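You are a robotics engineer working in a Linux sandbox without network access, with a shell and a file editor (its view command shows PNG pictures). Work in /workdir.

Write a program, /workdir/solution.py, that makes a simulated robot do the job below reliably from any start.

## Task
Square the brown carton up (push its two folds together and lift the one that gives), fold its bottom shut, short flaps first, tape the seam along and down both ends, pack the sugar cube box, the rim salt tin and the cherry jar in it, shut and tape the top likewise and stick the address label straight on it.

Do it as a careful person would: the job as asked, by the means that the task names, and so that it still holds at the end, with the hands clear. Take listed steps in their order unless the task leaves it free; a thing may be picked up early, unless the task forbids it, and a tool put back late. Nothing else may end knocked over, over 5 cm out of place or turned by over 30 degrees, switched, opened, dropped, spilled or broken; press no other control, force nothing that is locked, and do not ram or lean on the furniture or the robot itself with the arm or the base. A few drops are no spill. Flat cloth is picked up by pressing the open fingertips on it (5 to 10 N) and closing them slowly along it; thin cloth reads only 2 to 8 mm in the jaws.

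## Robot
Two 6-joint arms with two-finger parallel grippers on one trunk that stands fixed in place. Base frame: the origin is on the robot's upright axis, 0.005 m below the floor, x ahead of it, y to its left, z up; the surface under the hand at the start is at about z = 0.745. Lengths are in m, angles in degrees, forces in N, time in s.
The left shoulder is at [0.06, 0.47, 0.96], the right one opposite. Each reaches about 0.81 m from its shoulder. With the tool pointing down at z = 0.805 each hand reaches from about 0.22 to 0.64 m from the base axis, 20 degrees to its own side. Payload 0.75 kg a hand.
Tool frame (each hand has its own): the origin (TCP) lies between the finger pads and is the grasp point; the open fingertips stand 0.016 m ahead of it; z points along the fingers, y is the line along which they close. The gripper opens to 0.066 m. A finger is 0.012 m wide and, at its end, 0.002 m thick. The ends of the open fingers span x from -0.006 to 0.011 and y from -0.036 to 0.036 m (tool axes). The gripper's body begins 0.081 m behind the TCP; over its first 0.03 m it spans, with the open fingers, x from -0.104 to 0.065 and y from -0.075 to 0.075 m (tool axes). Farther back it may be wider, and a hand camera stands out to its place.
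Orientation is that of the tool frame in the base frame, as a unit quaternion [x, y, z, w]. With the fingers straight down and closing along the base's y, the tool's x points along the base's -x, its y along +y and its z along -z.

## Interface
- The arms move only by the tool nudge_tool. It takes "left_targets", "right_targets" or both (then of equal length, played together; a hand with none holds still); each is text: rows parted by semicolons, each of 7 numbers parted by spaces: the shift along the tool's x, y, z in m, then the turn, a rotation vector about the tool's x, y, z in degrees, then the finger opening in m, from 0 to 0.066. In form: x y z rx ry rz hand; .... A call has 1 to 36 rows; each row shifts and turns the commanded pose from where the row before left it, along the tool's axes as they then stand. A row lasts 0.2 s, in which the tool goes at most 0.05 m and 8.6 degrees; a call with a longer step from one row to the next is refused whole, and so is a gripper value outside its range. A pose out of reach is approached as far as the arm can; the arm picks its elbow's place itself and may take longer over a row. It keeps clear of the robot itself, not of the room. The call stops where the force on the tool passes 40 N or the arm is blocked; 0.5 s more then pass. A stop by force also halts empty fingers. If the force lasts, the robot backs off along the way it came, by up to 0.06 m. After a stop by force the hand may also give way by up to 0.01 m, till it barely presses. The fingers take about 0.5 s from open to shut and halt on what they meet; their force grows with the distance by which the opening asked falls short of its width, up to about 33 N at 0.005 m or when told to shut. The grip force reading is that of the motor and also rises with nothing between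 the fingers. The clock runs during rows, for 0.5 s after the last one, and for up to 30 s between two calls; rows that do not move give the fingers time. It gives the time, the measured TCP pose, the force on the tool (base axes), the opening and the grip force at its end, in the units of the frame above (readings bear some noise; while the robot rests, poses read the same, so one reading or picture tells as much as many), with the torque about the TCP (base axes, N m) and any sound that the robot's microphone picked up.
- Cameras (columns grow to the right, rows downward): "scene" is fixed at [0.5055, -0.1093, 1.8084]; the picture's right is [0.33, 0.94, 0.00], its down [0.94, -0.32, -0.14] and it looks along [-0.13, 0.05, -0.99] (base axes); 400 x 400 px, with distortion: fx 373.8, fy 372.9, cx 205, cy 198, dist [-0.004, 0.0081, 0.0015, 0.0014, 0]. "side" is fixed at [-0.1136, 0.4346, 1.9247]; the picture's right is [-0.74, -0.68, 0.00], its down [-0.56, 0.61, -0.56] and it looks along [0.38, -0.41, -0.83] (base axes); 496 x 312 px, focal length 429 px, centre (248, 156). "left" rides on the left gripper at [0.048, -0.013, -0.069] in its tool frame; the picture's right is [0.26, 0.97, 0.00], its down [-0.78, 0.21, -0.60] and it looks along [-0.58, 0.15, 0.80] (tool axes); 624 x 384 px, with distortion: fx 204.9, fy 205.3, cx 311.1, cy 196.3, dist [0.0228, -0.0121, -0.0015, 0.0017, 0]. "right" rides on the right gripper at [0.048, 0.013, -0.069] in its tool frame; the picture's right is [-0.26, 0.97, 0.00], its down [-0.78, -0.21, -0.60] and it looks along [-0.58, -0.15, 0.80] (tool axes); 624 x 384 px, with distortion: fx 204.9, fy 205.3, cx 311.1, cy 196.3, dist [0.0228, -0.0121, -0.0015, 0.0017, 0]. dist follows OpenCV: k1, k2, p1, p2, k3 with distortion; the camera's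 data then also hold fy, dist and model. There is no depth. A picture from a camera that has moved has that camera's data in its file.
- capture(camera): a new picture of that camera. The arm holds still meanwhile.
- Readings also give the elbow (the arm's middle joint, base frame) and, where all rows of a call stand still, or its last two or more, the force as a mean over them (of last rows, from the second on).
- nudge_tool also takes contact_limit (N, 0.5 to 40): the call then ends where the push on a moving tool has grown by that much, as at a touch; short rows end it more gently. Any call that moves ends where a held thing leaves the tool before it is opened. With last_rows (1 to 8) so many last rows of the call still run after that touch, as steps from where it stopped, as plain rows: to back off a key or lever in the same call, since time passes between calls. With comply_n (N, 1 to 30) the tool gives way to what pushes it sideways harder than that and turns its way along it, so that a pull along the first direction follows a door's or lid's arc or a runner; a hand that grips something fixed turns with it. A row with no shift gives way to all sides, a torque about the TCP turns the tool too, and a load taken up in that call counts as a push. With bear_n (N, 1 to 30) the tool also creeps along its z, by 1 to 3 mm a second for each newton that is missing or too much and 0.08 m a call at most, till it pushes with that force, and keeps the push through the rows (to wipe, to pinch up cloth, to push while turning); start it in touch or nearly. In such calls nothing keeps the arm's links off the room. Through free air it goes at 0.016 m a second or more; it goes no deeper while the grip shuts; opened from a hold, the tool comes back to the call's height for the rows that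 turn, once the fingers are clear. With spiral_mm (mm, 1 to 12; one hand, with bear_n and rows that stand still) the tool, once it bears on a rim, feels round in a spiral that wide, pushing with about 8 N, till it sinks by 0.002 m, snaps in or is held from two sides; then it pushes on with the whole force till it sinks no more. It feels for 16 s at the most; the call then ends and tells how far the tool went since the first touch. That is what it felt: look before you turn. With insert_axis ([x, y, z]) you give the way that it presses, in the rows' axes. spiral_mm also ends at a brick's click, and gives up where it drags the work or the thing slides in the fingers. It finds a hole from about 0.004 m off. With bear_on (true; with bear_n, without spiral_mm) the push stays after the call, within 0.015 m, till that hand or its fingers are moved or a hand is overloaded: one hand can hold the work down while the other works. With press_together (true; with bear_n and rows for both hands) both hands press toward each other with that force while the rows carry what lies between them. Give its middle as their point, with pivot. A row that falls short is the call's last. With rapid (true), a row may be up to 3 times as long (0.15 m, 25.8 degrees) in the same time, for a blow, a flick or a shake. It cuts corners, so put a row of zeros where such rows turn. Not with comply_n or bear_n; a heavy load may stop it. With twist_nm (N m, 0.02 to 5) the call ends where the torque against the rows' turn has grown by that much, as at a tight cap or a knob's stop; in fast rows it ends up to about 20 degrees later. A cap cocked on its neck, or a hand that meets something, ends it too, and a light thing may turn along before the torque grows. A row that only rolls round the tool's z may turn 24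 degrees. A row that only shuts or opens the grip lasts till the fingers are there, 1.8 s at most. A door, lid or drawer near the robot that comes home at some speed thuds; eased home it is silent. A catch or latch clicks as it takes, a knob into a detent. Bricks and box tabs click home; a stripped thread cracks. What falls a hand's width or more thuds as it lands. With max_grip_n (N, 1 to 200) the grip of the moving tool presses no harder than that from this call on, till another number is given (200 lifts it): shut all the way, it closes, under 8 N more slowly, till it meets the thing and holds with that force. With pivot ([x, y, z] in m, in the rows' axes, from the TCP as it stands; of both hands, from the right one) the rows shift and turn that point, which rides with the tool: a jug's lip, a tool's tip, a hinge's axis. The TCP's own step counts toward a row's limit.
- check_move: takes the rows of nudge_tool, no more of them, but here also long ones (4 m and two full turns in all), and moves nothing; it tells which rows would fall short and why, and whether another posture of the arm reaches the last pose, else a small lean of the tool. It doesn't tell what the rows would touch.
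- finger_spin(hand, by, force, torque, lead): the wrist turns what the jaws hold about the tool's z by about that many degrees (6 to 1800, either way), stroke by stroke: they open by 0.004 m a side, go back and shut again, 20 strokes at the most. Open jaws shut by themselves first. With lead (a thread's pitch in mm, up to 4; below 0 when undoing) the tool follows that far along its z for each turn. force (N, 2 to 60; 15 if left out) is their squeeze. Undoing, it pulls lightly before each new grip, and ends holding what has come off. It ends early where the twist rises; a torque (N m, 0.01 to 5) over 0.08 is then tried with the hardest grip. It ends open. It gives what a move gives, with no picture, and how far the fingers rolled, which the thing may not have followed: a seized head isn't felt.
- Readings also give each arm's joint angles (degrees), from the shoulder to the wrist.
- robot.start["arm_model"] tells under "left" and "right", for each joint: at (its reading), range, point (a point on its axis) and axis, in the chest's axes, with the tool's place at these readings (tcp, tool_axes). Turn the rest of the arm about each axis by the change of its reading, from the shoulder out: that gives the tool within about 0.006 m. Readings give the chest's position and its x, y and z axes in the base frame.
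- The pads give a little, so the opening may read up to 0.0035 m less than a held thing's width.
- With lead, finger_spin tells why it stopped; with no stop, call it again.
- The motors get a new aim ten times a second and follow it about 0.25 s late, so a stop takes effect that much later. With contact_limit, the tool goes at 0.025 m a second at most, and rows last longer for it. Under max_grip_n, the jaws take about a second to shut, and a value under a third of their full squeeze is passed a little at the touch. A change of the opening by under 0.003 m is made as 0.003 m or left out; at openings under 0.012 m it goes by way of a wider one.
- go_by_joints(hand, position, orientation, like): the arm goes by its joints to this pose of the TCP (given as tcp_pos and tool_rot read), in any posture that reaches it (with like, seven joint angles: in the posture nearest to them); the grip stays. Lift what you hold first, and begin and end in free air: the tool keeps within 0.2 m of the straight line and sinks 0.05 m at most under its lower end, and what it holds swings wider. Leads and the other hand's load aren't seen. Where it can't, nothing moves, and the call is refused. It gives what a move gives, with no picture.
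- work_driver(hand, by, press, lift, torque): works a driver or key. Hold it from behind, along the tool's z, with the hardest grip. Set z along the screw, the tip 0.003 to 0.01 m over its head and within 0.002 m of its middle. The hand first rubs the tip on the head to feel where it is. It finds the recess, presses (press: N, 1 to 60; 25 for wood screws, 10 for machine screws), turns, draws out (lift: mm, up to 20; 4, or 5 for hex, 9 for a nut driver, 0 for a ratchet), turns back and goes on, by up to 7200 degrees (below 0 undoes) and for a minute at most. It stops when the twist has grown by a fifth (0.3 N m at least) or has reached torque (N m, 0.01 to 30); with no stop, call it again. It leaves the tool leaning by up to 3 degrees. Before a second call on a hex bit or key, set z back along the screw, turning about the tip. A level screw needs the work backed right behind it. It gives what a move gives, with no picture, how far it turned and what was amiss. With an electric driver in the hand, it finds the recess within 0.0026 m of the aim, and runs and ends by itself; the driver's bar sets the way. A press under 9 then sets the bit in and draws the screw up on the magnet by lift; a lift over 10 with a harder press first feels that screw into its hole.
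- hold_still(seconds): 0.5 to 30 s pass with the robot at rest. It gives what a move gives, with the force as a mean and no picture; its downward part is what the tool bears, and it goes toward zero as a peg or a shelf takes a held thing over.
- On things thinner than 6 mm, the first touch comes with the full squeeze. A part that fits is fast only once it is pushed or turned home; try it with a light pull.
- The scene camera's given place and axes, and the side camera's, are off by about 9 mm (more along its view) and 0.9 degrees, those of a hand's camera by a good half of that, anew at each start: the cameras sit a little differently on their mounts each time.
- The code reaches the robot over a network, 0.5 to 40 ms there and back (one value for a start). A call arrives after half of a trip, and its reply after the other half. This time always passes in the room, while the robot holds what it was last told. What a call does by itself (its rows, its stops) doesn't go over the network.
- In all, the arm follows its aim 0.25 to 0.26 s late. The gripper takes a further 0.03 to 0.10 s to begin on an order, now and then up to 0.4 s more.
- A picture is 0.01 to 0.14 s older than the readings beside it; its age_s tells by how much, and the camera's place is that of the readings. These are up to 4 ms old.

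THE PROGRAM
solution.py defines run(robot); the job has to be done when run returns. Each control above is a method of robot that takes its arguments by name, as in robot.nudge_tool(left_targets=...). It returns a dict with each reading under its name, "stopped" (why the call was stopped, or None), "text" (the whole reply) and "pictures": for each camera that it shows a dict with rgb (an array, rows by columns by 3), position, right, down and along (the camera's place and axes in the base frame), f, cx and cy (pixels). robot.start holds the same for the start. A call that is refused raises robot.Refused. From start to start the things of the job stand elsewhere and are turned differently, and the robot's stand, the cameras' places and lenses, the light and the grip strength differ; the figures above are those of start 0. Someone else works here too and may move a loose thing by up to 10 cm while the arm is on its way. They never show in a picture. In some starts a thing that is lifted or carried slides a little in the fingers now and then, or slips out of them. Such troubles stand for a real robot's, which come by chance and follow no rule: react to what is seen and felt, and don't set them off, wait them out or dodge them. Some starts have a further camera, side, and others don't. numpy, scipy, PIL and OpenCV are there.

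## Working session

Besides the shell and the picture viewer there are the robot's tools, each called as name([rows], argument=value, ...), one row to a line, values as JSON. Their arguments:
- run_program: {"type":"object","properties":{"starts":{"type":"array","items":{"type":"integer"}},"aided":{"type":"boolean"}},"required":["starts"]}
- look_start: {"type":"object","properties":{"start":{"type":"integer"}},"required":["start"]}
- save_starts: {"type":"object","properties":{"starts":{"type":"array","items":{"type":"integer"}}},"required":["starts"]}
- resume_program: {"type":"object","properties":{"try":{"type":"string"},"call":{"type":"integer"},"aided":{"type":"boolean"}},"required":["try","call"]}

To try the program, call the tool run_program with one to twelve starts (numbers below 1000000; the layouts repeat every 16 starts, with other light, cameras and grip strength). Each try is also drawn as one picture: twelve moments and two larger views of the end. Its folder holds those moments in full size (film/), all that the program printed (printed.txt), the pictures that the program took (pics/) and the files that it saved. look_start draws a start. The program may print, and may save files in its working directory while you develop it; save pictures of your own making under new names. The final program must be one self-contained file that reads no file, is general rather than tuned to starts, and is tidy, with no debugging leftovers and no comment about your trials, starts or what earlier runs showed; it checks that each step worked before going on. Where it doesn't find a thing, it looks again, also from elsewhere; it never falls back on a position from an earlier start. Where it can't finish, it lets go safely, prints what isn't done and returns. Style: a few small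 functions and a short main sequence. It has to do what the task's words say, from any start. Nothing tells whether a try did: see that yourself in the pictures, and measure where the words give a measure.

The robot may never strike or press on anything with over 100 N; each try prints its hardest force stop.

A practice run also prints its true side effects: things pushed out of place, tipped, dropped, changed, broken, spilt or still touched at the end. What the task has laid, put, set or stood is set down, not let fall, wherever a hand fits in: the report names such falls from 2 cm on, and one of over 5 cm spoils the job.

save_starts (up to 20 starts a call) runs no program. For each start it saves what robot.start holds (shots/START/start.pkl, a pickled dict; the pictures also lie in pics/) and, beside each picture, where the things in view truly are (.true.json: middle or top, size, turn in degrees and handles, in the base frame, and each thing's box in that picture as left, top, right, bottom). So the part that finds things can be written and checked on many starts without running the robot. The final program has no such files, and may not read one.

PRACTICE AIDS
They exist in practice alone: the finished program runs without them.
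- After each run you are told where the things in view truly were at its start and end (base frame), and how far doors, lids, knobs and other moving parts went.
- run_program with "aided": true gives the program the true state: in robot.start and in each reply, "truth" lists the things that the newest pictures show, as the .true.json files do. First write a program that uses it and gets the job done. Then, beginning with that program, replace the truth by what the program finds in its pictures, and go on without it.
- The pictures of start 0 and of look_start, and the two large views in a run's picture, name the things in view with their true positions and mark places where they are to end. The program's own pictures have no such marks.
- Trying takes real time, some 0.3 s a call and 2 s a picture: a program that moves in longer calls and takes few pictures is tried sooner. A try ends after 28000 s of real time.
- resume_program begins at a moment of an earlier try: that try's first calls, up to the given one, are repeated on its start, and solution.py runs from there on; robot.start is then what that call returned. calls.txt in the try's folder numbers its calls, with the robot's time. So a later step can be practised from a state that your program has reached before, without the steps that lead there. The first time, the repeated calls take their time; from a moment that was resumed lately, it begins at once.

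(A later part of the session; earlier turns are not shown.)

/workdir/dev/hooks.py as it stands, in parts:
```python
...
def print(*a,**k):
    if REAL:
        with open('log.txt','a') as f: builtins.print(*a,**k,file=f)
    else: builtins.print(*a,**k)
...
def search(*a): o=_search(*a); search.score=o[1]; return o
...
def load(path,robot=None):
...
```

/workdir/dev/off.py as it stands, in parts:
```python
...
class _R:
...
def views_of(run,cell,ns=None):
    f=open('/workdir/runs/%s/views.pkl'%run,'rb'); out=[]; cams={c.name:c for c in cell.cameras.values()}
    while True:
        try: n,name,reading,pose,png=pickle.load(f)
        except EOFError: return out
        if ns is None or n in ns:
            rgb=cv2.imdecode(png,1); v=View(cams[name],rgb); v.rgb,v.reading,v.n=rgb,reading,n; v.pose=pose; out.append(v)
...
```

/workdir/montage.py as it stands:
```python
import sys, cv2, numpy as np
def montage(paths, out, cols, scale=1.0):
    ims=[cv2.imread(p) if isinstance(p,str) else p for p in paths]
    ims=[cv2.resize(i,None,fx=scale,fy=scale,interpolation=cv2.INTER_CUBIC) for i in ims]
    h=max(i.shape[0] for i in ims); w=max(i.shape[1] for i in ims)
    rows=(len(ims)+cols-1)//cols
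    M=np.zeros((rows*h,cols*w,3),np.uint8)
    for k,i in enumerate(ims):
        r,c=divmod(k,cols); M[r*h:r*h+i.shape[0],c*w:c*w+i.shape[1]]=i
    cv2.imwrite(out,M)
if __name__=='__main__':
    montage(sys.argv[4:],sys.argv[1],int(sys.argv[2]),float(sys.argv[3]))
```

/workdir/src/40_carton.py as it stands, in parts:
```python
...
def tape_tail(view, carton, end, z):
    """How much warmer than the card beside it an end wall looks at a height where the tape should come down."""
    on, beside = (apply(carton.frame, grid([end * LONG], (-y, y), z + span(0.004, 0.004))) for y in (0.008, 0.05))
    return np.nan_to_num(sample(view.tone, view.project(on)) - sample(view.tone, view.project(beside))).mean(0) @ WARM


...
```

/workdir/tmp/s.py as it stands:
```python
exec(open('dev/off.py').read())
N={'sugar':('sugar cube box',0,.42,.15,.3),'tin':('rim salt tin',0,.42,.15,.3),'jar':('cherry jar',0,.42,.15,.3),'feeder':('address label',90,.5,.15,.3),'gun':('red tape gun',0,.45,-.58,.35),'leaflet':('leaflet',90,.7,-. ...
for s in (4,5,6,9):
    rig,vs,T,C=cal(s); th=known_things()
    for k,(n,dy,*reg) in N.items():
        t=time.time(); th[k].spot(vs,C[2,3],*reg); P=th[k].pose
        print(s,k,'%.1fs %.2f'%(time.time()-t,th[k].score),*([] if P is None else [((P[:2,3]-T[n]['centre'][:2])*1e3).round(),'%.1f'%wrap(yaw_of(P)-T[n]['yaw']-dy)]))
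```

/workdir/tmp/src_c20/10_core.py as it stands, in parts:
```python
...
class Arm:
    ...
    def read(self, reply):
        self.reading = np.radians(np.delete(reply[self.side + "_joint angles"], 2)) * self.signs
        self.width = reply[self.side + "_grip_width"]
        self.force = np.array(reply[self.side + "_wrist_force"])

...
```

```bash
cd /workdir && cat tmp/tl.py; echo ------; cat tmp/fw.py; echo -----; cat dev/off.py; echo -----; cat dev/hooks.py; echo ----; cat dev/rr.py; grep -n "def tape_tail" -A14 src/*.py
```

```text
exec(open('dev/off.py').read())
def wall(v,F,side,res=.0016):
    T=F@shift(side*(LONG))@turn(Z,90*side)@turn(X,90)
    xs=np.arange(-.05,.05,res); ys=np.arange(-.03,.075,res)[::-1]; G=np.stack(np.meshgrid(xs,ys),-1); uv=v.project(apply(T,np.dstack([G,0*G[...,0]]))).astype(np.float32)
    return cv2.remap(v.rgb[...,::-1].copy(),uv[...,0],uv[...,1],cv2.INTER_CUBIC)
def tapes(batches):
    for b in batches:
        for d in sorted(glob.glob('runs/%s_start*'%b)):
            for f in sorted(glob.glob(d+'/tape[0-9]*.pkl'),key=lambda f:int(f.split('tape')[-1][:-4])):
                n=int(f.split('tape')[-1][:-4]); c=load(f[5:-4],_R()); yield d[5:],n,c,views_of(d[5:],c,range(n-2,n+1))
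if __name__=='__main__':
    ims=[]
    for run,n,c,vs in tapes(sys.argv[1:]):
        im=wall(vs[0],c.carton.frame,-1); im=np.vstack([np.zeros((11,im.shape[1],3),np.uint8),im]); cv2.putText(im,run[1:3]+'.'+run[9:]+'bt'[c.carton.ends[0]==SHUT],(0,9),0,.36,(0,255,0)); ims.append(im)
    ims+=[0*ims[0]]*(-len(ims)%23)
    cv2.imwrite('tmp/tl.png',np.vstack([np.hstack(ims[i:i+23]) for i in range(0,len(ims),23)]))
------
exec(open('tmp/tl.py').read().split("def tapes")[0])
import re
ims=[]
for d in sorted(sum((glob.glob('runs/%s_start*'%b) for b in sys.argv[1:]),[])):
    L=open(d+'/log.txt').read().split('\n')
    for i,l in enumerate(L):
        if 'plan face_far_end' in l:
            n=int(re.search(r'#(\d+) LOC',L[i-1]).group(1)); c=load(d[5:]+'/loc%d'%n,_R()); v=views_of(d[5:],c,range(n+1,n+12))[0]
            im=wall(v,c.carton.frame,1); im=np.vstack([np.zeros((11,im.shape[1],3),np.uint8),im]); cv2.putText(im,d[6:8]+'.'+d[14:]+'bt'[c.carton.ends[0]==SHUT],(0,9),0,.36,(0,255,0)); ims.append(im)
ims+=[0*ims[0]]*(-len(ims)%15)
cv2.imwrite('tmp/tl.png',np.vstack([np.hstack(ims[i:i+15]) for i in range(0,len(ims),15)]))
-----
import os; os.environ["OMP_NUM_THREADS"]="1"; os.environ["OPENBLAS_NUM_THREADS"]="1"
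import sys,pickle,glob
for f in sorted(glob.glob('/workdir/src/*.py'))+['/workdir/dev/hooks.py']: exec(compile(open(f).read(),f,'exec'))
sys.path.insert(0,'/workdir')
from montage import montage
class _R:
    Refused=KeyError; n=0; T={}; H=[]
    def __init__(s,k=4): s.start=pickle.load(open('/workdir/shots/%d/start.pkl'%k,'rb'))
WORLD=pickle.load(open('/workdir/dev/world.pkl','rb'))
class Dry(Cell):
    def play(s,paths,**o):
        worst=1
        for i in range(max(map(len,paths.values()))):
            B=[]
            for a in s.arms:
                q=paths[a][min(i,len(paths[a])-1)] if a in paths else a.q; P=a.chain(q)[1]
                B.append(np.r_[a.balls(q),np.c_[np.linspace(P[3],P[2],8)[5:],[.035]*3],np.c_[np.linspace(P[0],P[2],6),[.035]*6]])
            worst=min(worst,(np.linalg.norm(B[0][:,None,:3]-B[1][:,:3],axis=2)-B[0][:,3:]-B[1][:,3]).min())
        if worst<.012: print('!ARMS %s %.0f'%([(x.name,x.lineno) for x in traceback.extract_stack() if x.name not in('play','move','<module>','rise','swing','enter','bear','jaws')][-1],worst*1e3),end='; ')
        for a,p in paths.items(): Dry.land(s,a,p[-1])
    def trace(s,routes,step,degrees):
        P=super().trace(routes,step,degrees)
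        for a,p in P.items():
            q=np.degrees([a.q]+p); m=np.abs(q[:,4]).min()
            if m<3.5 and np.ptp(q[:,3])+50*(q[0,4]*q[-1,4]<0)>40: print('!SING %s %s q4 %d/%d/%d q3 %d/%d'%([(x.name,x.lineno) for x in traceback.extract_stack() if x.name not in('trace','move','<module>','bear','feel')][-1],a.side[0],q[0,4],m,q[-1,4],q[0,3],q[-1,3]),end='; ')
        return P
    def look(s,*a): return []
    def shows(s,m): return 'not cell.shows' not in traceback.extract_stack()[-2].line
    def land(s,a,q): a.goal=a.reading=q-a.offset
    def jump(s,a,q): s.land(a,q); return True
    def wait(s): pass
    def confirm(s,*a): pass
    def find(s,t,v,near,r,arms): s.watch(arms,near,.36)
    def holds(s,*a): pass
    feel=Rehearsal.feel; touch_table=Rehearsal.touch_table
    def locate(s,*shapes,arms=None):
        s.watch(arms or s.arms,apply(shapes[0].pose,.06*Z),0.37); s.carton=shapes[0]
        if s.rng: s.carton.pose=s.carton.pose@place(*s.rng.normal(0,.003,2),0,s.rng.normal(0,1.5))
        return s.carton
    rng=None
def dry(k):
    seed,k=divmod(k,100); c=Dry(_R(k%16)); c.rng=seed and np.random.default_rng(seed*100+k); J=(lambda:place(*c.rng.normal(0,.004,2),0,0)) if seed else lambda:np.eye(4); G=J(); flat=c.carton; flat.pose=G@WORLD[k]['flat']
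    for n,t in c.things.items(): t.pose=G@WORLD[k][n]
    c.table=pickle.load(open('/workdir/dev/tables.pkl','rb'))[k]; c.gun_home=c.things['gun'].pose
    return c
def views_of(run,cell,ns=None):
    f=open('/workdir/runs/%s/views.pkl'%run,'rb'); out=[]; cams={c.name:c for c in cell.cameras.values()}
    while True:
        try: n,name,reading,pose,png=pickle.load(f)
        except EOFError: return out
        if ns is None or n in ns:
            rgb=cv2.imdecode(png,1); v=View(cams[name],rgb); v.rgb,v.reading,v.n=rgb,reading,n; v.pose=pose; out.append(v)
def rectify(v,T,xr,yr,res=.001):
    xs=np.arange(*xr,res); ys=np.arange(*yr,res)[::-1]; G=np.stack(np.meshgrid(xs,ys),-1); uv=v.project(apply(T,np.dstack([G,0*G[...,0]]))).astype(np.float32)
    im=cv2.remap(v.rgb[...,::-1].copy(),uv[...,0],uv[...,1],cv2.INTER_CUBIC)
    for x in np.arange(np.ceil(xr[0]/.02),xr[1]/.02):
        for y in np.arange(np.ceil(yr[0]/.02),yr[1]/.02): cv2.drawMarker(im,(int(round((x*.02-xr[0])/res)),int(round((ys[0]-y*.02)/res))),(255,0,0),cv2.MARKER_CROSS,11 if x==y==0 else 3)
    return im
def cropat(v,p,r,size=120,pts=None):
    u=v.project(np.array([p]))[0]; k=r*v.camera.focal[0]/np.linalg.norm(p-v.pose[:3,3])*(1+.5*np.sum(((u-v.camera.centre)/v.camera.focal)**2)); s=size/2/k
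    M=np.array([[s,0,size/2-s*u[0]],[0,s,size/2-s*u[1]]]); im=cv2.warpAffine(v.rgb[...,::-1].copy(),M,(size,size),flags=cv2.INTER_CUBIC)
    if pts is not None:
        for q in v.project(pts): cv2.circle(im,tuple((M@np.r_[q,1]).round().clip(-999,999).astype(int)),1,(255,0,0),-1)
    return im
class Top:
    def __init__(s,k=240,txt=''):
        s.k=k; s.im=np.full((int(k*.95),int(k*1.3),3),255,np.uint8); s.poly(np.array([[0,-.65,0],[.18,-.65,0],[.18,.65,0],[0,.65,0]]),(150,150,150))
        for x in np.arange(0,1,.1):
            for y in np.arange(-.8,.5,.1): cv2.circle(s.im,tuple(s.px(np.array([[x,y]]))[0]),int(abs(y)<.01),(120,120,120),-1)
        for y in (-.47,.47): cv2.circle(s.im,tuple(s.px(np.array([[.06,y]]))[0]),4,(0,0,0),-1)
        cv2.putText(s.im,txt,(2,12),0,.45,(0,0,0)); cv2.rectangle(s.im,(0,0),s.im.shape[1::-1],(0,0,0))
    def px(s,p): return np.c_[(.48-p[:,1])*s.k,(.95-p[:,0])*s.k].round().astype(np.int32)
    def poly(s,p,c): cv2.polylines(s.im,[cv2.convexHull(s.px(p))],True,c,1,cv2.LINE_AA)
    def things(s,th):
        for k,t in th.items():
            for b in t.boxes if t.pose is not None else []: s.poly(apply(t.pose,grid(*b.T)),dict(flat=(30,90,160),sugar=(200,0,200),tin=(0,150,0),jar=(0,170,220),gun=(0,0,220)).get(k,(60,60,60)))
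        return s
def why(cell,motion,option,things):
    names=['base']+[t.name.split()[-1] for t in things for b in t.boxes]; worst={}
    class W(Rehearsal):
        def leave(s,room): s.k=getattr(s,'k','joint'); worst[s.k]=min(worst.get(s.k,1),room); s.k='joint'
        def avoid(s,*a): s.k='avoid'; super().avoid(*a)
        def stand(s,p): s.k='table'; super().stand(p)
        def also(s,m,*a): s.k=m.__name__; super().also(m,*a)
        def fill(s,points,radii=0.):
            out=np.abs(points@s.frames[:,:3,:3].transpose(0,2,1)+s.frames[:,None,:3,3])-s.halves; d=np.linalg.norm(np.maximum(out,0),axis=2)+np.minimum(out.max(2),0)-radii
            for n,row in zip(names,d): j=row.argmin(); s.k=n+('/r%d'%(radii[j]*1e3) if np.ndim(radii) else '/box'); s.leave(row[j])
    try: motion(W(cell,things,-1),*option)
    except Failed as e: worst[str(e)]=-1
    return ' '.join('%s=%d'%(k,v*1e3) for k,v in sorted(worst.items(),key=lambda kv:kv[1]) if v<.011)
def choose(cell,motion,options,things,*a):
    t=time.time(); options,o2=itertools.tee(options)
    try: o=_choose(cell,motion,options,things,*a)
    except Failed: o=next(o2); print('NO',motion.__name__,fmt(o),why(cell,motion,o,things)); raise
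    print('%s %.0fs'%(motion.__name__,time.time()-t),fmt(o).replace('carton',''),why(cell,motion,o,things),end='; '); return o

def survey_of(run):
    k=int(run.split('start')[1]); c=Cell(_R(k))
    if run[:3]=='056':
        ds,T=pickle.load(open('/workdir/runs/%s/views.pkl'%run,'rb')); cams={a and a.side:k for a,k in c.cameras.items()}; vs=[]
        for d in ds: v=View(cams[d['arm']],d['rgb']); v.rgb=d['rgb']; v.reading=d.get('reading'); v.settle(); vs.append(v)
        return c,vs
    vs=views_of(run,c,range(38)); [v.settle() for v in vs]; return c,vs
def dryload(path):
    c=load(path,_R()); c.__class__=Dry; c.look=lambda *a:[]; return c
def upto(k,n,quiet=True):
    import io
    c=dry(k); fs=[f for _,*g in JOB for f in g]
    with contextlib.redirect_stdout(io.StringIO()):
        for f in fs[:n]: f(c)
    return c
_taped=taped
def taped(cell):
    if not isinstance(cell,Dry): return _taped(cell)
    c=cell.locate(cell.carton); cell.watch([cell.right], apply(c.pose, (0.25, 0, 0.06)), 0.37, 50); return 'require' in traceback.extract_stack()[-2].line
-----

# ================= DEV HOOKS
import pickle, os, sys, traceback, time, builtins
np.set_printoptions(precision=3, suppress=True, linewidth=220)
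REAL='/runs/' in os.getcwd()
def print(*a,**k):
    if REAL:
        with open('log.txt','a') as f: builtins.print(*a,**k,file=f)
    else: builtins.print(*a,**k)
class Spy:
    def __init__(s, robot): s.r=robot; s.start=robot.start; s.Refused=robot.Refused; s.n=0; s.H=[]; s.T={}; s.seen(robot.start); s.t=0
    def seen(s,o):
        for t in o.get('truth') or []: s.T[t['name']]=dict(t,n=s.n)
    def __getattr__(s,name):
        f=getattr(s.r,name)
        def call(**kw):
            try: o=f(**kw)
            except s.Refused as e: s.refused=getattr(s.__dict__,'refused',0)+1; raise
            s.n+=1; s.seen(o); s.last=o if 'right_ft_torque' in o else s.__dict__.get('last'); s.H+=['%d:'%s.n+'+'.join(w for w in l[7:].replace(',',' ').split() if w in('rip','snap','thud','click','crack'))[:24] for l in o['text'].split('\n') if l.startswith('heard')]; s.t=o.get('time_s',s.t)
            ex=[l for l in o['text'].split('\n') if not l.startswith(('left_','right_','chest','time_s','taken','left joints','right joints','stops so','stopped in','heard: rip','heard: snap'))]
            if ex or o['stopped']: print('  #%d'%s.n,name,o['stopped'],' | '.join(ex)[:260])
            return o
        return call
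def wrap(d,p=360.): return (d+p/2)%p-p/2
def fmt(o):
    if isinstance(o,Thing): return o.name.split()[-1]+fmt(o.pose)
    if isinstance(o,np.ndarray) and o.shape==(4,4): return '(%.3f %.3f %.0f)'%(o[0,3],o[1,3],yaw_of(o))
    if isinstance(o,(tuple,list)): return '['+' '.join(map(fmt,o))+']'
    return '%.3g'%o if isinstance(o,(float,np.floating)) else getattr(o,'__name__',str(o))
def show(rig,*arms,tag=''):
    for a in arms: print('#%d %s %s at'%(rig.robot.n,tag,a.side[0]),a.pose[:3,3],'err',((a.pose-a.aim)[:3,3]*1e3).round(1),'w %.4f'%a.width)
_possible=possible
def possible(cell,motion,options,things,least):
    t=time.time(); o=_possible(cell,motion,options,things,least)
    if o: r=Rehearsal(cell,things,-1); motion(r,*o)
    print(' ?%s %.0fs'%(motion.__name__,time.time()-t),*([fmt(o).replace('carton',''),why(cell,motion,o,things) if 'why' in globals() else 'room %.0f'%(r.room*1e3)] if o else ['no']),end=';'); return o
_choose=choose
def choose(cell,motion,options,things,*a):
    t=time.time(); o=_choose(cell,motion,options,things,*a); r=Rehearsal(cell,things,-1); motion(r,*o)
    print(' plan %s %.0fs room %.0f'%(motion.__name__,time.time()-t,r.room*1e3),fmt(o)); return o
def true_frame(T,age=99999,now=0):
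    g=lambda n:(lambda t:t if t and now-t['n']<age else None)(T.get('brown carton '+n if n else 'brown carton'))
    th=[g(n)['now'] for n in('left wall','right wall') if g(n)]+[180-g(n)['now'] for n in ['back wall'] if g(n)]; th=np.radians(th[0]) if th else np.pi/2
    w=np.array([np.cos(th),np.sin(th),0]); n=np.array([np.sin(th),-np.cos(th),0])
    M={'front':(-.085*w-.002*Y,-Y,.0555),'back':(.085*w+.002*Y,Y,.0555),'left':(-.12*X-.002*n,-n,.0515),'right':(.12*X+.002*n,n,.0515)}; a=[];b=[]
    for k,(p,o,h) in M.items():
        t=g('' if k=='front' else k+' wall')
        if t: a.append(p); b.append(t['centre'])
        for e,s in(('bottom',1),('top',-1)):
            t=g('%s %s flap'%(k,e))
            if t: a.append(p+s*h*Z); b.append(t['pivot'])
    if len(a)<3: return None,0,''
    a,b=np.array(a),np.array(b); R_=Rotation.align_vectors(b-b.mean(0),a-a.mean(0))[0].as_matrix(); K=shift(*(b.mean(0)-R_@a.mean(0))); K[:3,:3]=R_
    fl=' | '.join(' '.join('%d'%g('%s %s flap'%(k,e))['now'] if g('%s %s flap'%(k,e)) else '?' for k in('left','right','front','back')) for e in('bottom','top'))
    return K,np.degrees(th),fl
def report(cell,tag,age=4):
    r=cell.robot; K,th,fl=true_frame(r.T,age,r.n); c=cell.carton; txt=''
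    if K is not None:
        if isinstance(c,Carton):
            E=inverse(c.pose)@K; d=E[:3,3]-c.stance[:3,3]; txt='err %s yaw %.1f roll %.0f tilt %.1f'%((d*1e3).round(),yaw_of(E),np.degrees(np.arctan2(E[2,1],E[2,2])),np.degrees(E[2,0]))
        else:
            t=r.T['brown carton']; txt='err %s yaw %.1f'%(((apply(inverse(c.pose),t['centre'])-[0,0,.002])*1e3).round(),t['yaw']+90-yaw_of(c.pose))
        txt+=' th %.0f fl %s'%(th,fl)
    print('#%d'%r.n,tag,txt,*r.H); r.H=[]
def fingers(cell,tag,*arms):
    if not(REAL and isinstance(cell,Cell)): return
    r=cell.robot; r.capture(camera='side' if 'side' in CAMS else 'scene'); K,th,fl=true_frame(r.T,1,r.n)
    if K is None: return print(tag,'unseen')
    E=inverse(cell.carton.pose)@K
    print('#%d'%r.n,tag,'roll %.0f th %.0f'%(np.degrees(np.arctan2(E[2,1],E[2,2])),th),*['%s%s f%.0f'%(a.side[0],(apply(inverse(K)@a.pose,[(0,s*a.width/2,.016) for s in ((-1,1) if a.width>.005 else [0])])*1e3).round().ravel(),np.linalg.norm(a.force)) for a in arms],'lag %.0f'%(1e3*sum(abs((a.aim-a.pose)[:3,3]@K[:3,0]) for a in arms)))
def truth_locate(cell,*shapes,**k):
    if not REAL: cell.carton=shapes[0]; return shapes[0]
    r=cell.robot; r.capture(camera='side' if 'side' in CAMS else 'scene'); K,th,fl=true_frame(r.T,1,r.n); c=min(shapes,key=lambda s:abs(abs(K[2,2])-abs(s.stance[2,2])))
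    c.pose=place(*K[:2,3],c.pose[2,3],yaw_of(K)); cell.carton=c; report(cell,'TL',1); return c
def peek(cell,tag='',*arms):
    if REAL and isinstance(cell,Cell):
        cell.robot.capture(camera='side' if 'side' in CAMS else 'scene'); report(cell,'  '+tag+' '+' '.join(a.side[0]+str((((inverse(cell.carton.pose)@a.pose)-(inverse(cell.carton.pose)@a.aim))[:3,3]*1e3).round()) for a in arms),1)
_play=Rig.play
def play(s,paths,**o):
    def tr():
        if REAL:
            with open('trace.txt','a') as f: builtins.print(s.robot.n,[x.name for x in traceback.extract_stack() if x.name not in('play','tr','move','<module>')][-1][:12],*['%s%s e%s f%s w%.1f'%(a.side[0],(a.pose[:3,3]*1e3).round().astype(int),((a.pose-a.aim)[:3,3]*1e3).round(1),a.force.round().astype(int),a.width*1e3) for a in s.arms if a in paths or np.abs(a.pose-a.aim)[:3,3].max()>.004],file=f)
            with open('joints.pkl','ab') as f: pickle.dump([(s.robot.n,a.side,a.goal,a.reading,a.drift,a.force,a.offset,a.load[0],a.push) for a in paths],f)
    try: _play(s,paths,**o)
    finally: tr()
Rig.play=play
_touch=Cell.touch_table
def touch_table(s,a): z=a.shoulder[2]; _touch(s,a); print('  touch %s %.1f'%(a.side[0],(z-a.shoulder[2])*1e3),end='')
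Cell.touch_table=touch_table
CAMS=[]; HITS=[]
_fit=fit_carton
def fit_carton(v,c): o=_fit(v,c); HITS.append(int(o[2])); return o
_locate=Cell.locate
def locate(cell,*shapes,**k):
    HITS.clear(); was=shapes[0].pose
    try: return _locate(cell,*shapes,**k)
    finally: save(cell,'loc%d'%cell.robot.n,0); report(cell,'LOC %s moved %s skew %.0f hits %s'%(fmt(cell.carton.pose),fmt(inverse(was)@cell.carton.pose),getattr(cell.carton,'skew',0),HITS))
Cell.locate=locate
_shows=Cell.shows
def shows(s,m): o=_shows(s,m); print('  shows %.2f'%search.score); return o
Cell.shows=shows
_search=search
def search(*a): o=_search(*a); search.score=o[1]; return o
_spot=Thing.spot
TRUE={'flat carton':('brown carton',90),'label feeder':('address label',90),'tape gun':('red tape gun',0),'leaflet':('leaflet',90)}
def spot(s,views,near,reach,*a):
    ok=_spot(s,views,near,reach,*a); n,dy=TRUE.get(s.name,(s.name,0)); t=SPY[0].T.get(n) if SPY else None
    print('  spot',s.name.split()[-1],'%.2f'%search.score,fmt(s.pose) if ok else 'NO',*([((s.pose[:2,3]-t['centre'][:2])*1e3).round(),'%.0f'%wrap(yaw_of(s.pose)-t['yaw']-dy) if len(s.yaws)>1 else ''] if t and ok else []),end=';' if reach>.21 else '\n'); return ok
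Thing.spot=spot; SPY=[]
_look=Camera.look
def look(s,robot):
    rgb=robot.capture(camera=s.name)['pictures'][s.name]['rgb']; v=View(s,rgb)
    if REAL:
        with open('views.pkl','ab') as f: pickle.dump((robot.n,s.name,v.reading,v.pose,cv2.imencode('.png',rgb)[1]),f)
    return v
Camera.look=look
class _P(pickle.Pickler):
    def persistent_id(s,o): return o.__name__ if isinstance(o,type) and o in (Cell,Arm,Camera,Thing,Carton,Tippable) else 'robot' if isinstance(o,(Spy,View)) else None
class _U(pickle.Unpickler):
    def persistent_load(s,n): return globals().get(n)
def save(cell,name,say=1):
    if REAL: _P(open(name+'.pkl','wb')).dump((cell.robot.n,list(CAMS),cell))
    if REAL and say: print('SAVED',name,'@',cell.robot.n,'t %.0f real %.0f'%(cell.robot.t,time.time()-T0))
def load(path,robot=None):
    n,cams,cell=_U(open('/workdir/runs/'+path+'.pkl','rb')).load(); CAMS[:]=cams; cell.robot=robot
    if robot: robot.n=n
    c=cell.carton; cell.views=[]; cell.daring=0
    for a in cell.arms:
        if not a.load[0]: a.load=NO_LOAD
    if isinstance(c,Carton): cell.carton=Carton(c.pose,c.roll,*c.ends); cell.carton.skew=c.skew
    k=int(path.split('start')[1].split('/')[0]); TB=pickle.load(open('/workdir/dev/tables.pkl','rb'))
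    if int(path[:3])<116: cell.table=TB.get(k,TB[k%16])
    fresh={t.name:t for t in known_things().values()}
    for a in cell.arms: a.cargo=getattr(a,'cargo',None)
    for k_,t in list(cell.things.items()):
        if hasattr(t,'postures'): t.postures=fresh[t.name].postures; t.marks=t.postures[t.tipped].marks
        if not hasattr(t,'postures') and (k_ in('gun','jar') or not hasattr(t,'tipped')):
            cell.things[k_]=fresh[t.name].at(t.pose)
            for a in cell.arms:
                if a.cargo is t: a.cargo=cell.things[k_]
    for t in cell.besides():
        if t.name in fresh and not isinstance(t,Tippable): t.marks,t.boxes,t.yaws,t.round=fresh[t.name].marks,fresh[t.name].boxes,fresh[t.name].yaws,fresh[t.name].round
    return cell
T0=time.time()
def steps(robot,path,*todo):
    cell=begin(robot,path)
    try:
        for f in todo: f(cell); save(cell,'%s%d'%(f.__name__.strip('<>'),cell.robot.n))
    except Failed as e: print('FAILED',e,[f.name for f in traceback.extract_tb(e.__traceback__)][1:]); peek(cell); save(cell,'fail')
def begin(robot,path=None):
    spy=Spy(robot); SPY[:]=[spy]
    if path: return load(path,spy)
    CAMS[:]=list(robot.start['pictures']); return Cell(spy)
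def probe(cell,tag,a):
    if not REAL: return False
    I=inverse(cell.carton.pose); e=I[:3,:3]@(a.pose-a.aim)[:3,3]
    peek(cell,'%s F%s rot%s'%(tag,(I[:3,:3]@a.force).round(),np.degrees(rotvec(I@a.pose@inverse(I@a.aim))).round()),a); return np.linalg.norm(e)>.012
def gun_true(cell,tag=''):
    if not(REAL and isinstance(cell,Cell)): return
    r=cell.robot
    for cam in ['side']*('side' in CAMS)+['scene','right']:
        r.capture(camera=cam); t=r.T.get('red tape gun')
        if t and t['n']==r.n: break
    else: return print('gun unseen')
    I=GUN_GRASP@inverse(cell.right.pose); a=apply(I,t['centre']); d=a-apply(I,t['handles'][0])
    S=GUN_GRASP@cell.right.held; print('#%d gun'%r.n,tag,'hits',max(EDGES[-4:]),'believed',(apply(S,(0,0,.029))*1e3).round(),'%.1f'%np.degrees(np.arcsin(S[2,0])),'true',(a*1e3).round(),'in %.1f out %.1f w %.1f'%(np.degrees(np.arctan2(d[1],np.hypot(d[0],d[2])))-11.2,np.degrees(np.arctan2(d[2],d[0])),cell.right.width*1e3))
def good_true(cell,tag,good,pose):
    if not(REAL and isinstance(cell,Cell)): return
    r=cell.robot
    for cam in ['side']*('side' in CAMS)+['right','left','scene']:
        r.capture(camera=cam); t=r.T.get(good.name)
        if t and t['n']==r.n: return print('#%d'%r.n,tag,good.name[-3:],((apply(inverse(pose),t['centre'])-good.boxes[0].mean(0))*1e3).round(),'yaw %.0f'%wrap(t['yaw']-yaw_of(pose)),'w',*['%.1f'%(a.width*1e3) for a in cell.arms],*r.H)
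        if not r.T: return
    print(tag,'unseen')
_move=Rig.move
def move(s,routes,*a,**k):
    _move(s,routes,*a,**k)
    if REAL and isinstance(s,Cell):
        fr=sys._getframe(1); n=fr.f_code.co_name
        if n in('reach','open_flat'*(fr.f_locals.get('angle',116) in (76,92,116) or 'ALL' in globals()),'bend_past_square','press_front_flap','run_tape') or n=='crease_short_flaps' and routes is fr.f_locals['folding']: peek(s,n[:6],*routes)
        if n=='run_tape' and s.right in routes and k.get('degrees')==2.5: gtrace(s,'roller')
        if n=='carry' and len(routes[s.left])>1: fingers(s,'carried',*s.arms)
Rig.move=move
_feel=Cell.feel
def feel(s,steps,*a):
    o=_feel(s,steps,*a)
    if sys._getframe(1).f_code.co_name=='carry': fingers(s,'felt',*s.arms)
    return o
Cell.feel=feel
def _after(name,g):
    f=globals()[name]
    def h(*a): o=f(*a); g(*a); return o
    h.__name__=name; globals()[name]=h
_after('check_gun',gun_true); _after('move_good',lambda r,g,e,*_:good_true(r,'left',g,e)); _after('drag_good',lambda r,g,e,*_:good_true(r,'dragged',g,e))
_tail=tape_tail
def tape_tail(v,c,e,z):
    t=_tail(v,c,e,z); print('tail %d %.2f'%(e,t)); return t
def gtrace(c,tag):
    r=c.robot
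    for cam in ['side']*('side' in CAMS)+['scene','right']:
        r.capture(camera=cam); t=r.T.get('red tape gun')
        if t and t['n']==r.n: break
    K=true_frame(r.T,4,r.n)[0]
    if K is None or not t: return
    F=c.carton.frame; K=K@min((turn(a,d) for a,d in ((X,0),(X,180),(Y,180),(Z,180))),key=lambda T:apart(K@T,F)[1]); I=inverse(K); a,h=apply(I,t['centre']),apply(I,t['handles'][0]); d=h-a
    ang=np.degrees(np.arctan2(d[2],-d[0]))+11.2; s,co=np.sin(np.radians(ang)),np.cos(np.radians(ang)); ou=d[1]/np.linalg.norm(d); ro=a-.14*ou*Y+.14*np.array([co,0,-s])-.051*np.array([s,0,co])
    B=inverse(F)@c.right.pose@c.right.held@ROLLER
    print('#%d'%r.n,tag,'rigid',(B[:3,3]*1e3).round(),'%.0f'%np.degrees(np.arctan2(-B[2,0],B[0,0])),'true',(ro*1e3).round(),'%.1f out %.0f'%(ang,57.3*ou),'lag',(-c.right.lag@F[:3,:3]*1e3).round(),'w%.1f tz %.2f'%(c.right.width*1e3,c.right.pose[:3,2]@r.last['right_ft_torque']),*[x.split(':')[1].upper() for x in r.H]); r.H=[]
EDGES=[0]; _edges=fit_edges
def fit_edges(*a): o=_edges(*a); EDGES.append(int(o[1])); return o
----
def _logged(f):
    def g(cell):
        try: f(cell)
        except Failed as e:
            print('\nFAILED',e,[x.name for x in traceback.extract_tb(e.__traceback__)][1:]); peek(cell); save(cell,'fail%d'%cell.robot.n); raise
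        save(cell,'%s%d'%(f.__name__,cell.robot.n))
    return g
_names={f.__name__ for _,*fs in JOB for f in fs}|{'survey'}
for _n in _names: globals()[_n]=_logged(globals()[_n])
JOB=[(w,*[globals()[f.__name__] for f in fs]) for w,*fs in JOB]
_run=run
def run(robot):
    spy=Spy(robot); SPY[:]=[spy]; CAMS[:]=list(robot.start['pictures']); _run(spy)
src/40_carton.py:224:def tape_tail(view, carton, end, z):
src/40_carton.py-225-    """How much warmer than the card beside it an end wall looks at a height where the tape should come down."""
src/40_carton.py-226-    on, beside = (apply(carton.frame, grid([end * LONG], (-y, y), z + span(0.004, 0.004))) for y in (0.008, 0.05))
src/40_carton.py-227-    return np.nan_to_num(sample(view.tone, view.project(on)) - sample(view.tone, view.project(beside))).mean(0) @ WARM
src/40_carton.py-228-
src/40_carton.py-229-
src/40_carton.py-230-def which_side(cell, carton):
src/40_carton.py-231-    """Tells on which side a taped carton lies, by where the tape comes down its left end wall."""
src/40_carton.py-232-    view = next(view for view in cell.views if view.camera.arm is cell.left)
src/40_carton.py-233-    other = Carton(carton.pose @ shift(y=(UNFOLDED - SHUT) * np.sign(carton.roll)), -carton.roll, *carton.ends)
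src/40_carton.py-234-    return max(carton, other, key=lambda lying: tape_tail(view, lying, -1, 0.036))
src/40_carton.py-235-
src/40_carton.py-236-
src/40_carton.py-237-def turn_upright(cell):
src/40_carton.py-238-    """Rolls the carton over onto its taped bottom."""
```

```bash
cd /workdir && cat > tmp/tt.py <<'E'
exec(open('dev/off.py').read())
import re
for d in sorted(sum((glob.glob('runs/%s_start*'%b) for b in sys.argv[1:]),[])):
    L=open(d+'/log.txt').read().split('\n'); out=[]
    for i,l in enumerate(L):
        if 'plan face_far_end' in l:
            n=int(re.search(r'#(\d+) LOC',L[i-1]).group(1)); c=load(d[5:]+'/loc%d'%n,_R()); far=views_of(d[5:],c,range(n+1,n+12))[0]
            near=views_of(d[5:],c,range(n-2,n+1))[0]
            out.append(' '.join('%.2f'%tape_tail(v,c.carton,e,z) for v,e in((near,-1),(far,1)) for z in(.03,.046)).replace('0.','.'))
    print(d[5:],' | '.join(out))
E
python3 tmp/tt.py 152 157
```

```text
tail -1 0.90
tail -1 0.96
tail 1 0.36
tail 1 0.39
tail -1 0.38
tail -1 0.39
tail 1 0.38
tail 1 0.41
152_start307 .90 .96 .36 .39 | .38 .39 .38 .41
tail -1 0.97
tail -1 0.94
tail 1 0.39
tail 1 0.44
tail -1 0.45
tail -1 0.49
tail 1 0.38
tail 1 0.43
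152_start308 .97 .94 .39 .44 | .45 .49 .38 .43
tail -1 0.88
tail -1 0.88
tail 1 0.47
tail 1 0.52
tail -1 0.30
tail -1 0.35
tail 1 0.34
tail 1 0.39
152_start309 .88 .88 .47 .52 | .30 .35 .34 .39
tail -1 0.77
tail -1 0.83
tail 1 0.00
tail 1 0.01
tail -1 0.78
tail -1 0.81
tail 1 0.01
tail 1 -0.01
tail -1 0.77
tail -1 0.83
tail 1 0.48
tail 1 0.52
tail -1 -0.00
tail -1 0.11
tail 1 -0.00
tail 1 0.06
tail -1 -0.00
tail -1 0.07
tail 1 0.01
tail 1 0.05
tail -1 0.01
tail -1 0.10
tail 1 0.01
tail 1 0.03
tail -1 0.00
tail -1 0.12
tail 1 0.00
tail 1 0.04
tail -1 -0.00
tail -1 0.11
tail 1 0.01
tail 1 0.05
152_start310 .77 .83 .00 .01 | .78 .81 .01 -.01 | .77 .83 .48 .52 | -.00 .11 -.00 .06 | -.00 .07 .01 .05 | .01 .10 .01 .03 | .00 .12 .00 .04 | -.00 .11 .01 .05
tail -1 0.79
tail -1 0.85
tail 1 0.34
tail 1 0.34
tail -1 0.58
tail -1 0.64
tail 1 0.41
tail 1 0.43
152_start311 .79 .85 .34 .34 | .58 .64 .41 .43
tail -1 0.73
tail -1 0.77
tail 1 0.34
tail 1 0.35
152_start312 .73 .77 .34 .35
tail -1 0.76
tail -1 0.88
tail 1 0.39
tail 1 0.47
tail -1 0.37
tail -1 0.42
tail 1 0.36
tail 1 0.38
152_start314 .76 .88 .39 .47 | .37 .42 .36 .38
tail -1 0.90
tail -1 0.98
tail 1 0.41
tail 1 0.42
tail -1 0.38
tail -1 0.46
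tail 1 0.41
tail 1 0.42
152_start315 .90 .98 .41 .42 | .38 .46 .41 .42
tail -1 0.87
tail -1 0.91
tail 1 0.35
tail 1 0.35
tail -1 0.58
tail -1 0.63
tail 1 0.36
tail 1 0.43
152_start317 .87 .91 .35 .35 | .58 .63 .36 .43
tail -1 0.80
tail -1 0.85
tail 1 0.39
tail 1 0.41
tail -1 0.53
tail -1 0.56
tail 1 0.41
tail 1 0.43
152_start319 .80 .85 .39 .41 | .53 .56 .41 .43
tail -1 0.70
tail -1 0.80
tail 1 0.38
tail 1 0.40
152_start320 .70 .80 .38 .40
tail -1 0.75
tail -1 0.85
tail 1 0.33
tail 1 0.36
tail -1 0.33
tail -1 0.39
tail 1 0.34
tail 1 0.36
152_start321 .75 .85 .33 .36 | .33 .39 .34 .36
tail -1 0.43
tail -1 0.48
tail 1 0.49
tail 1 0.53
157_start310 .43 .48 .49 .53
```

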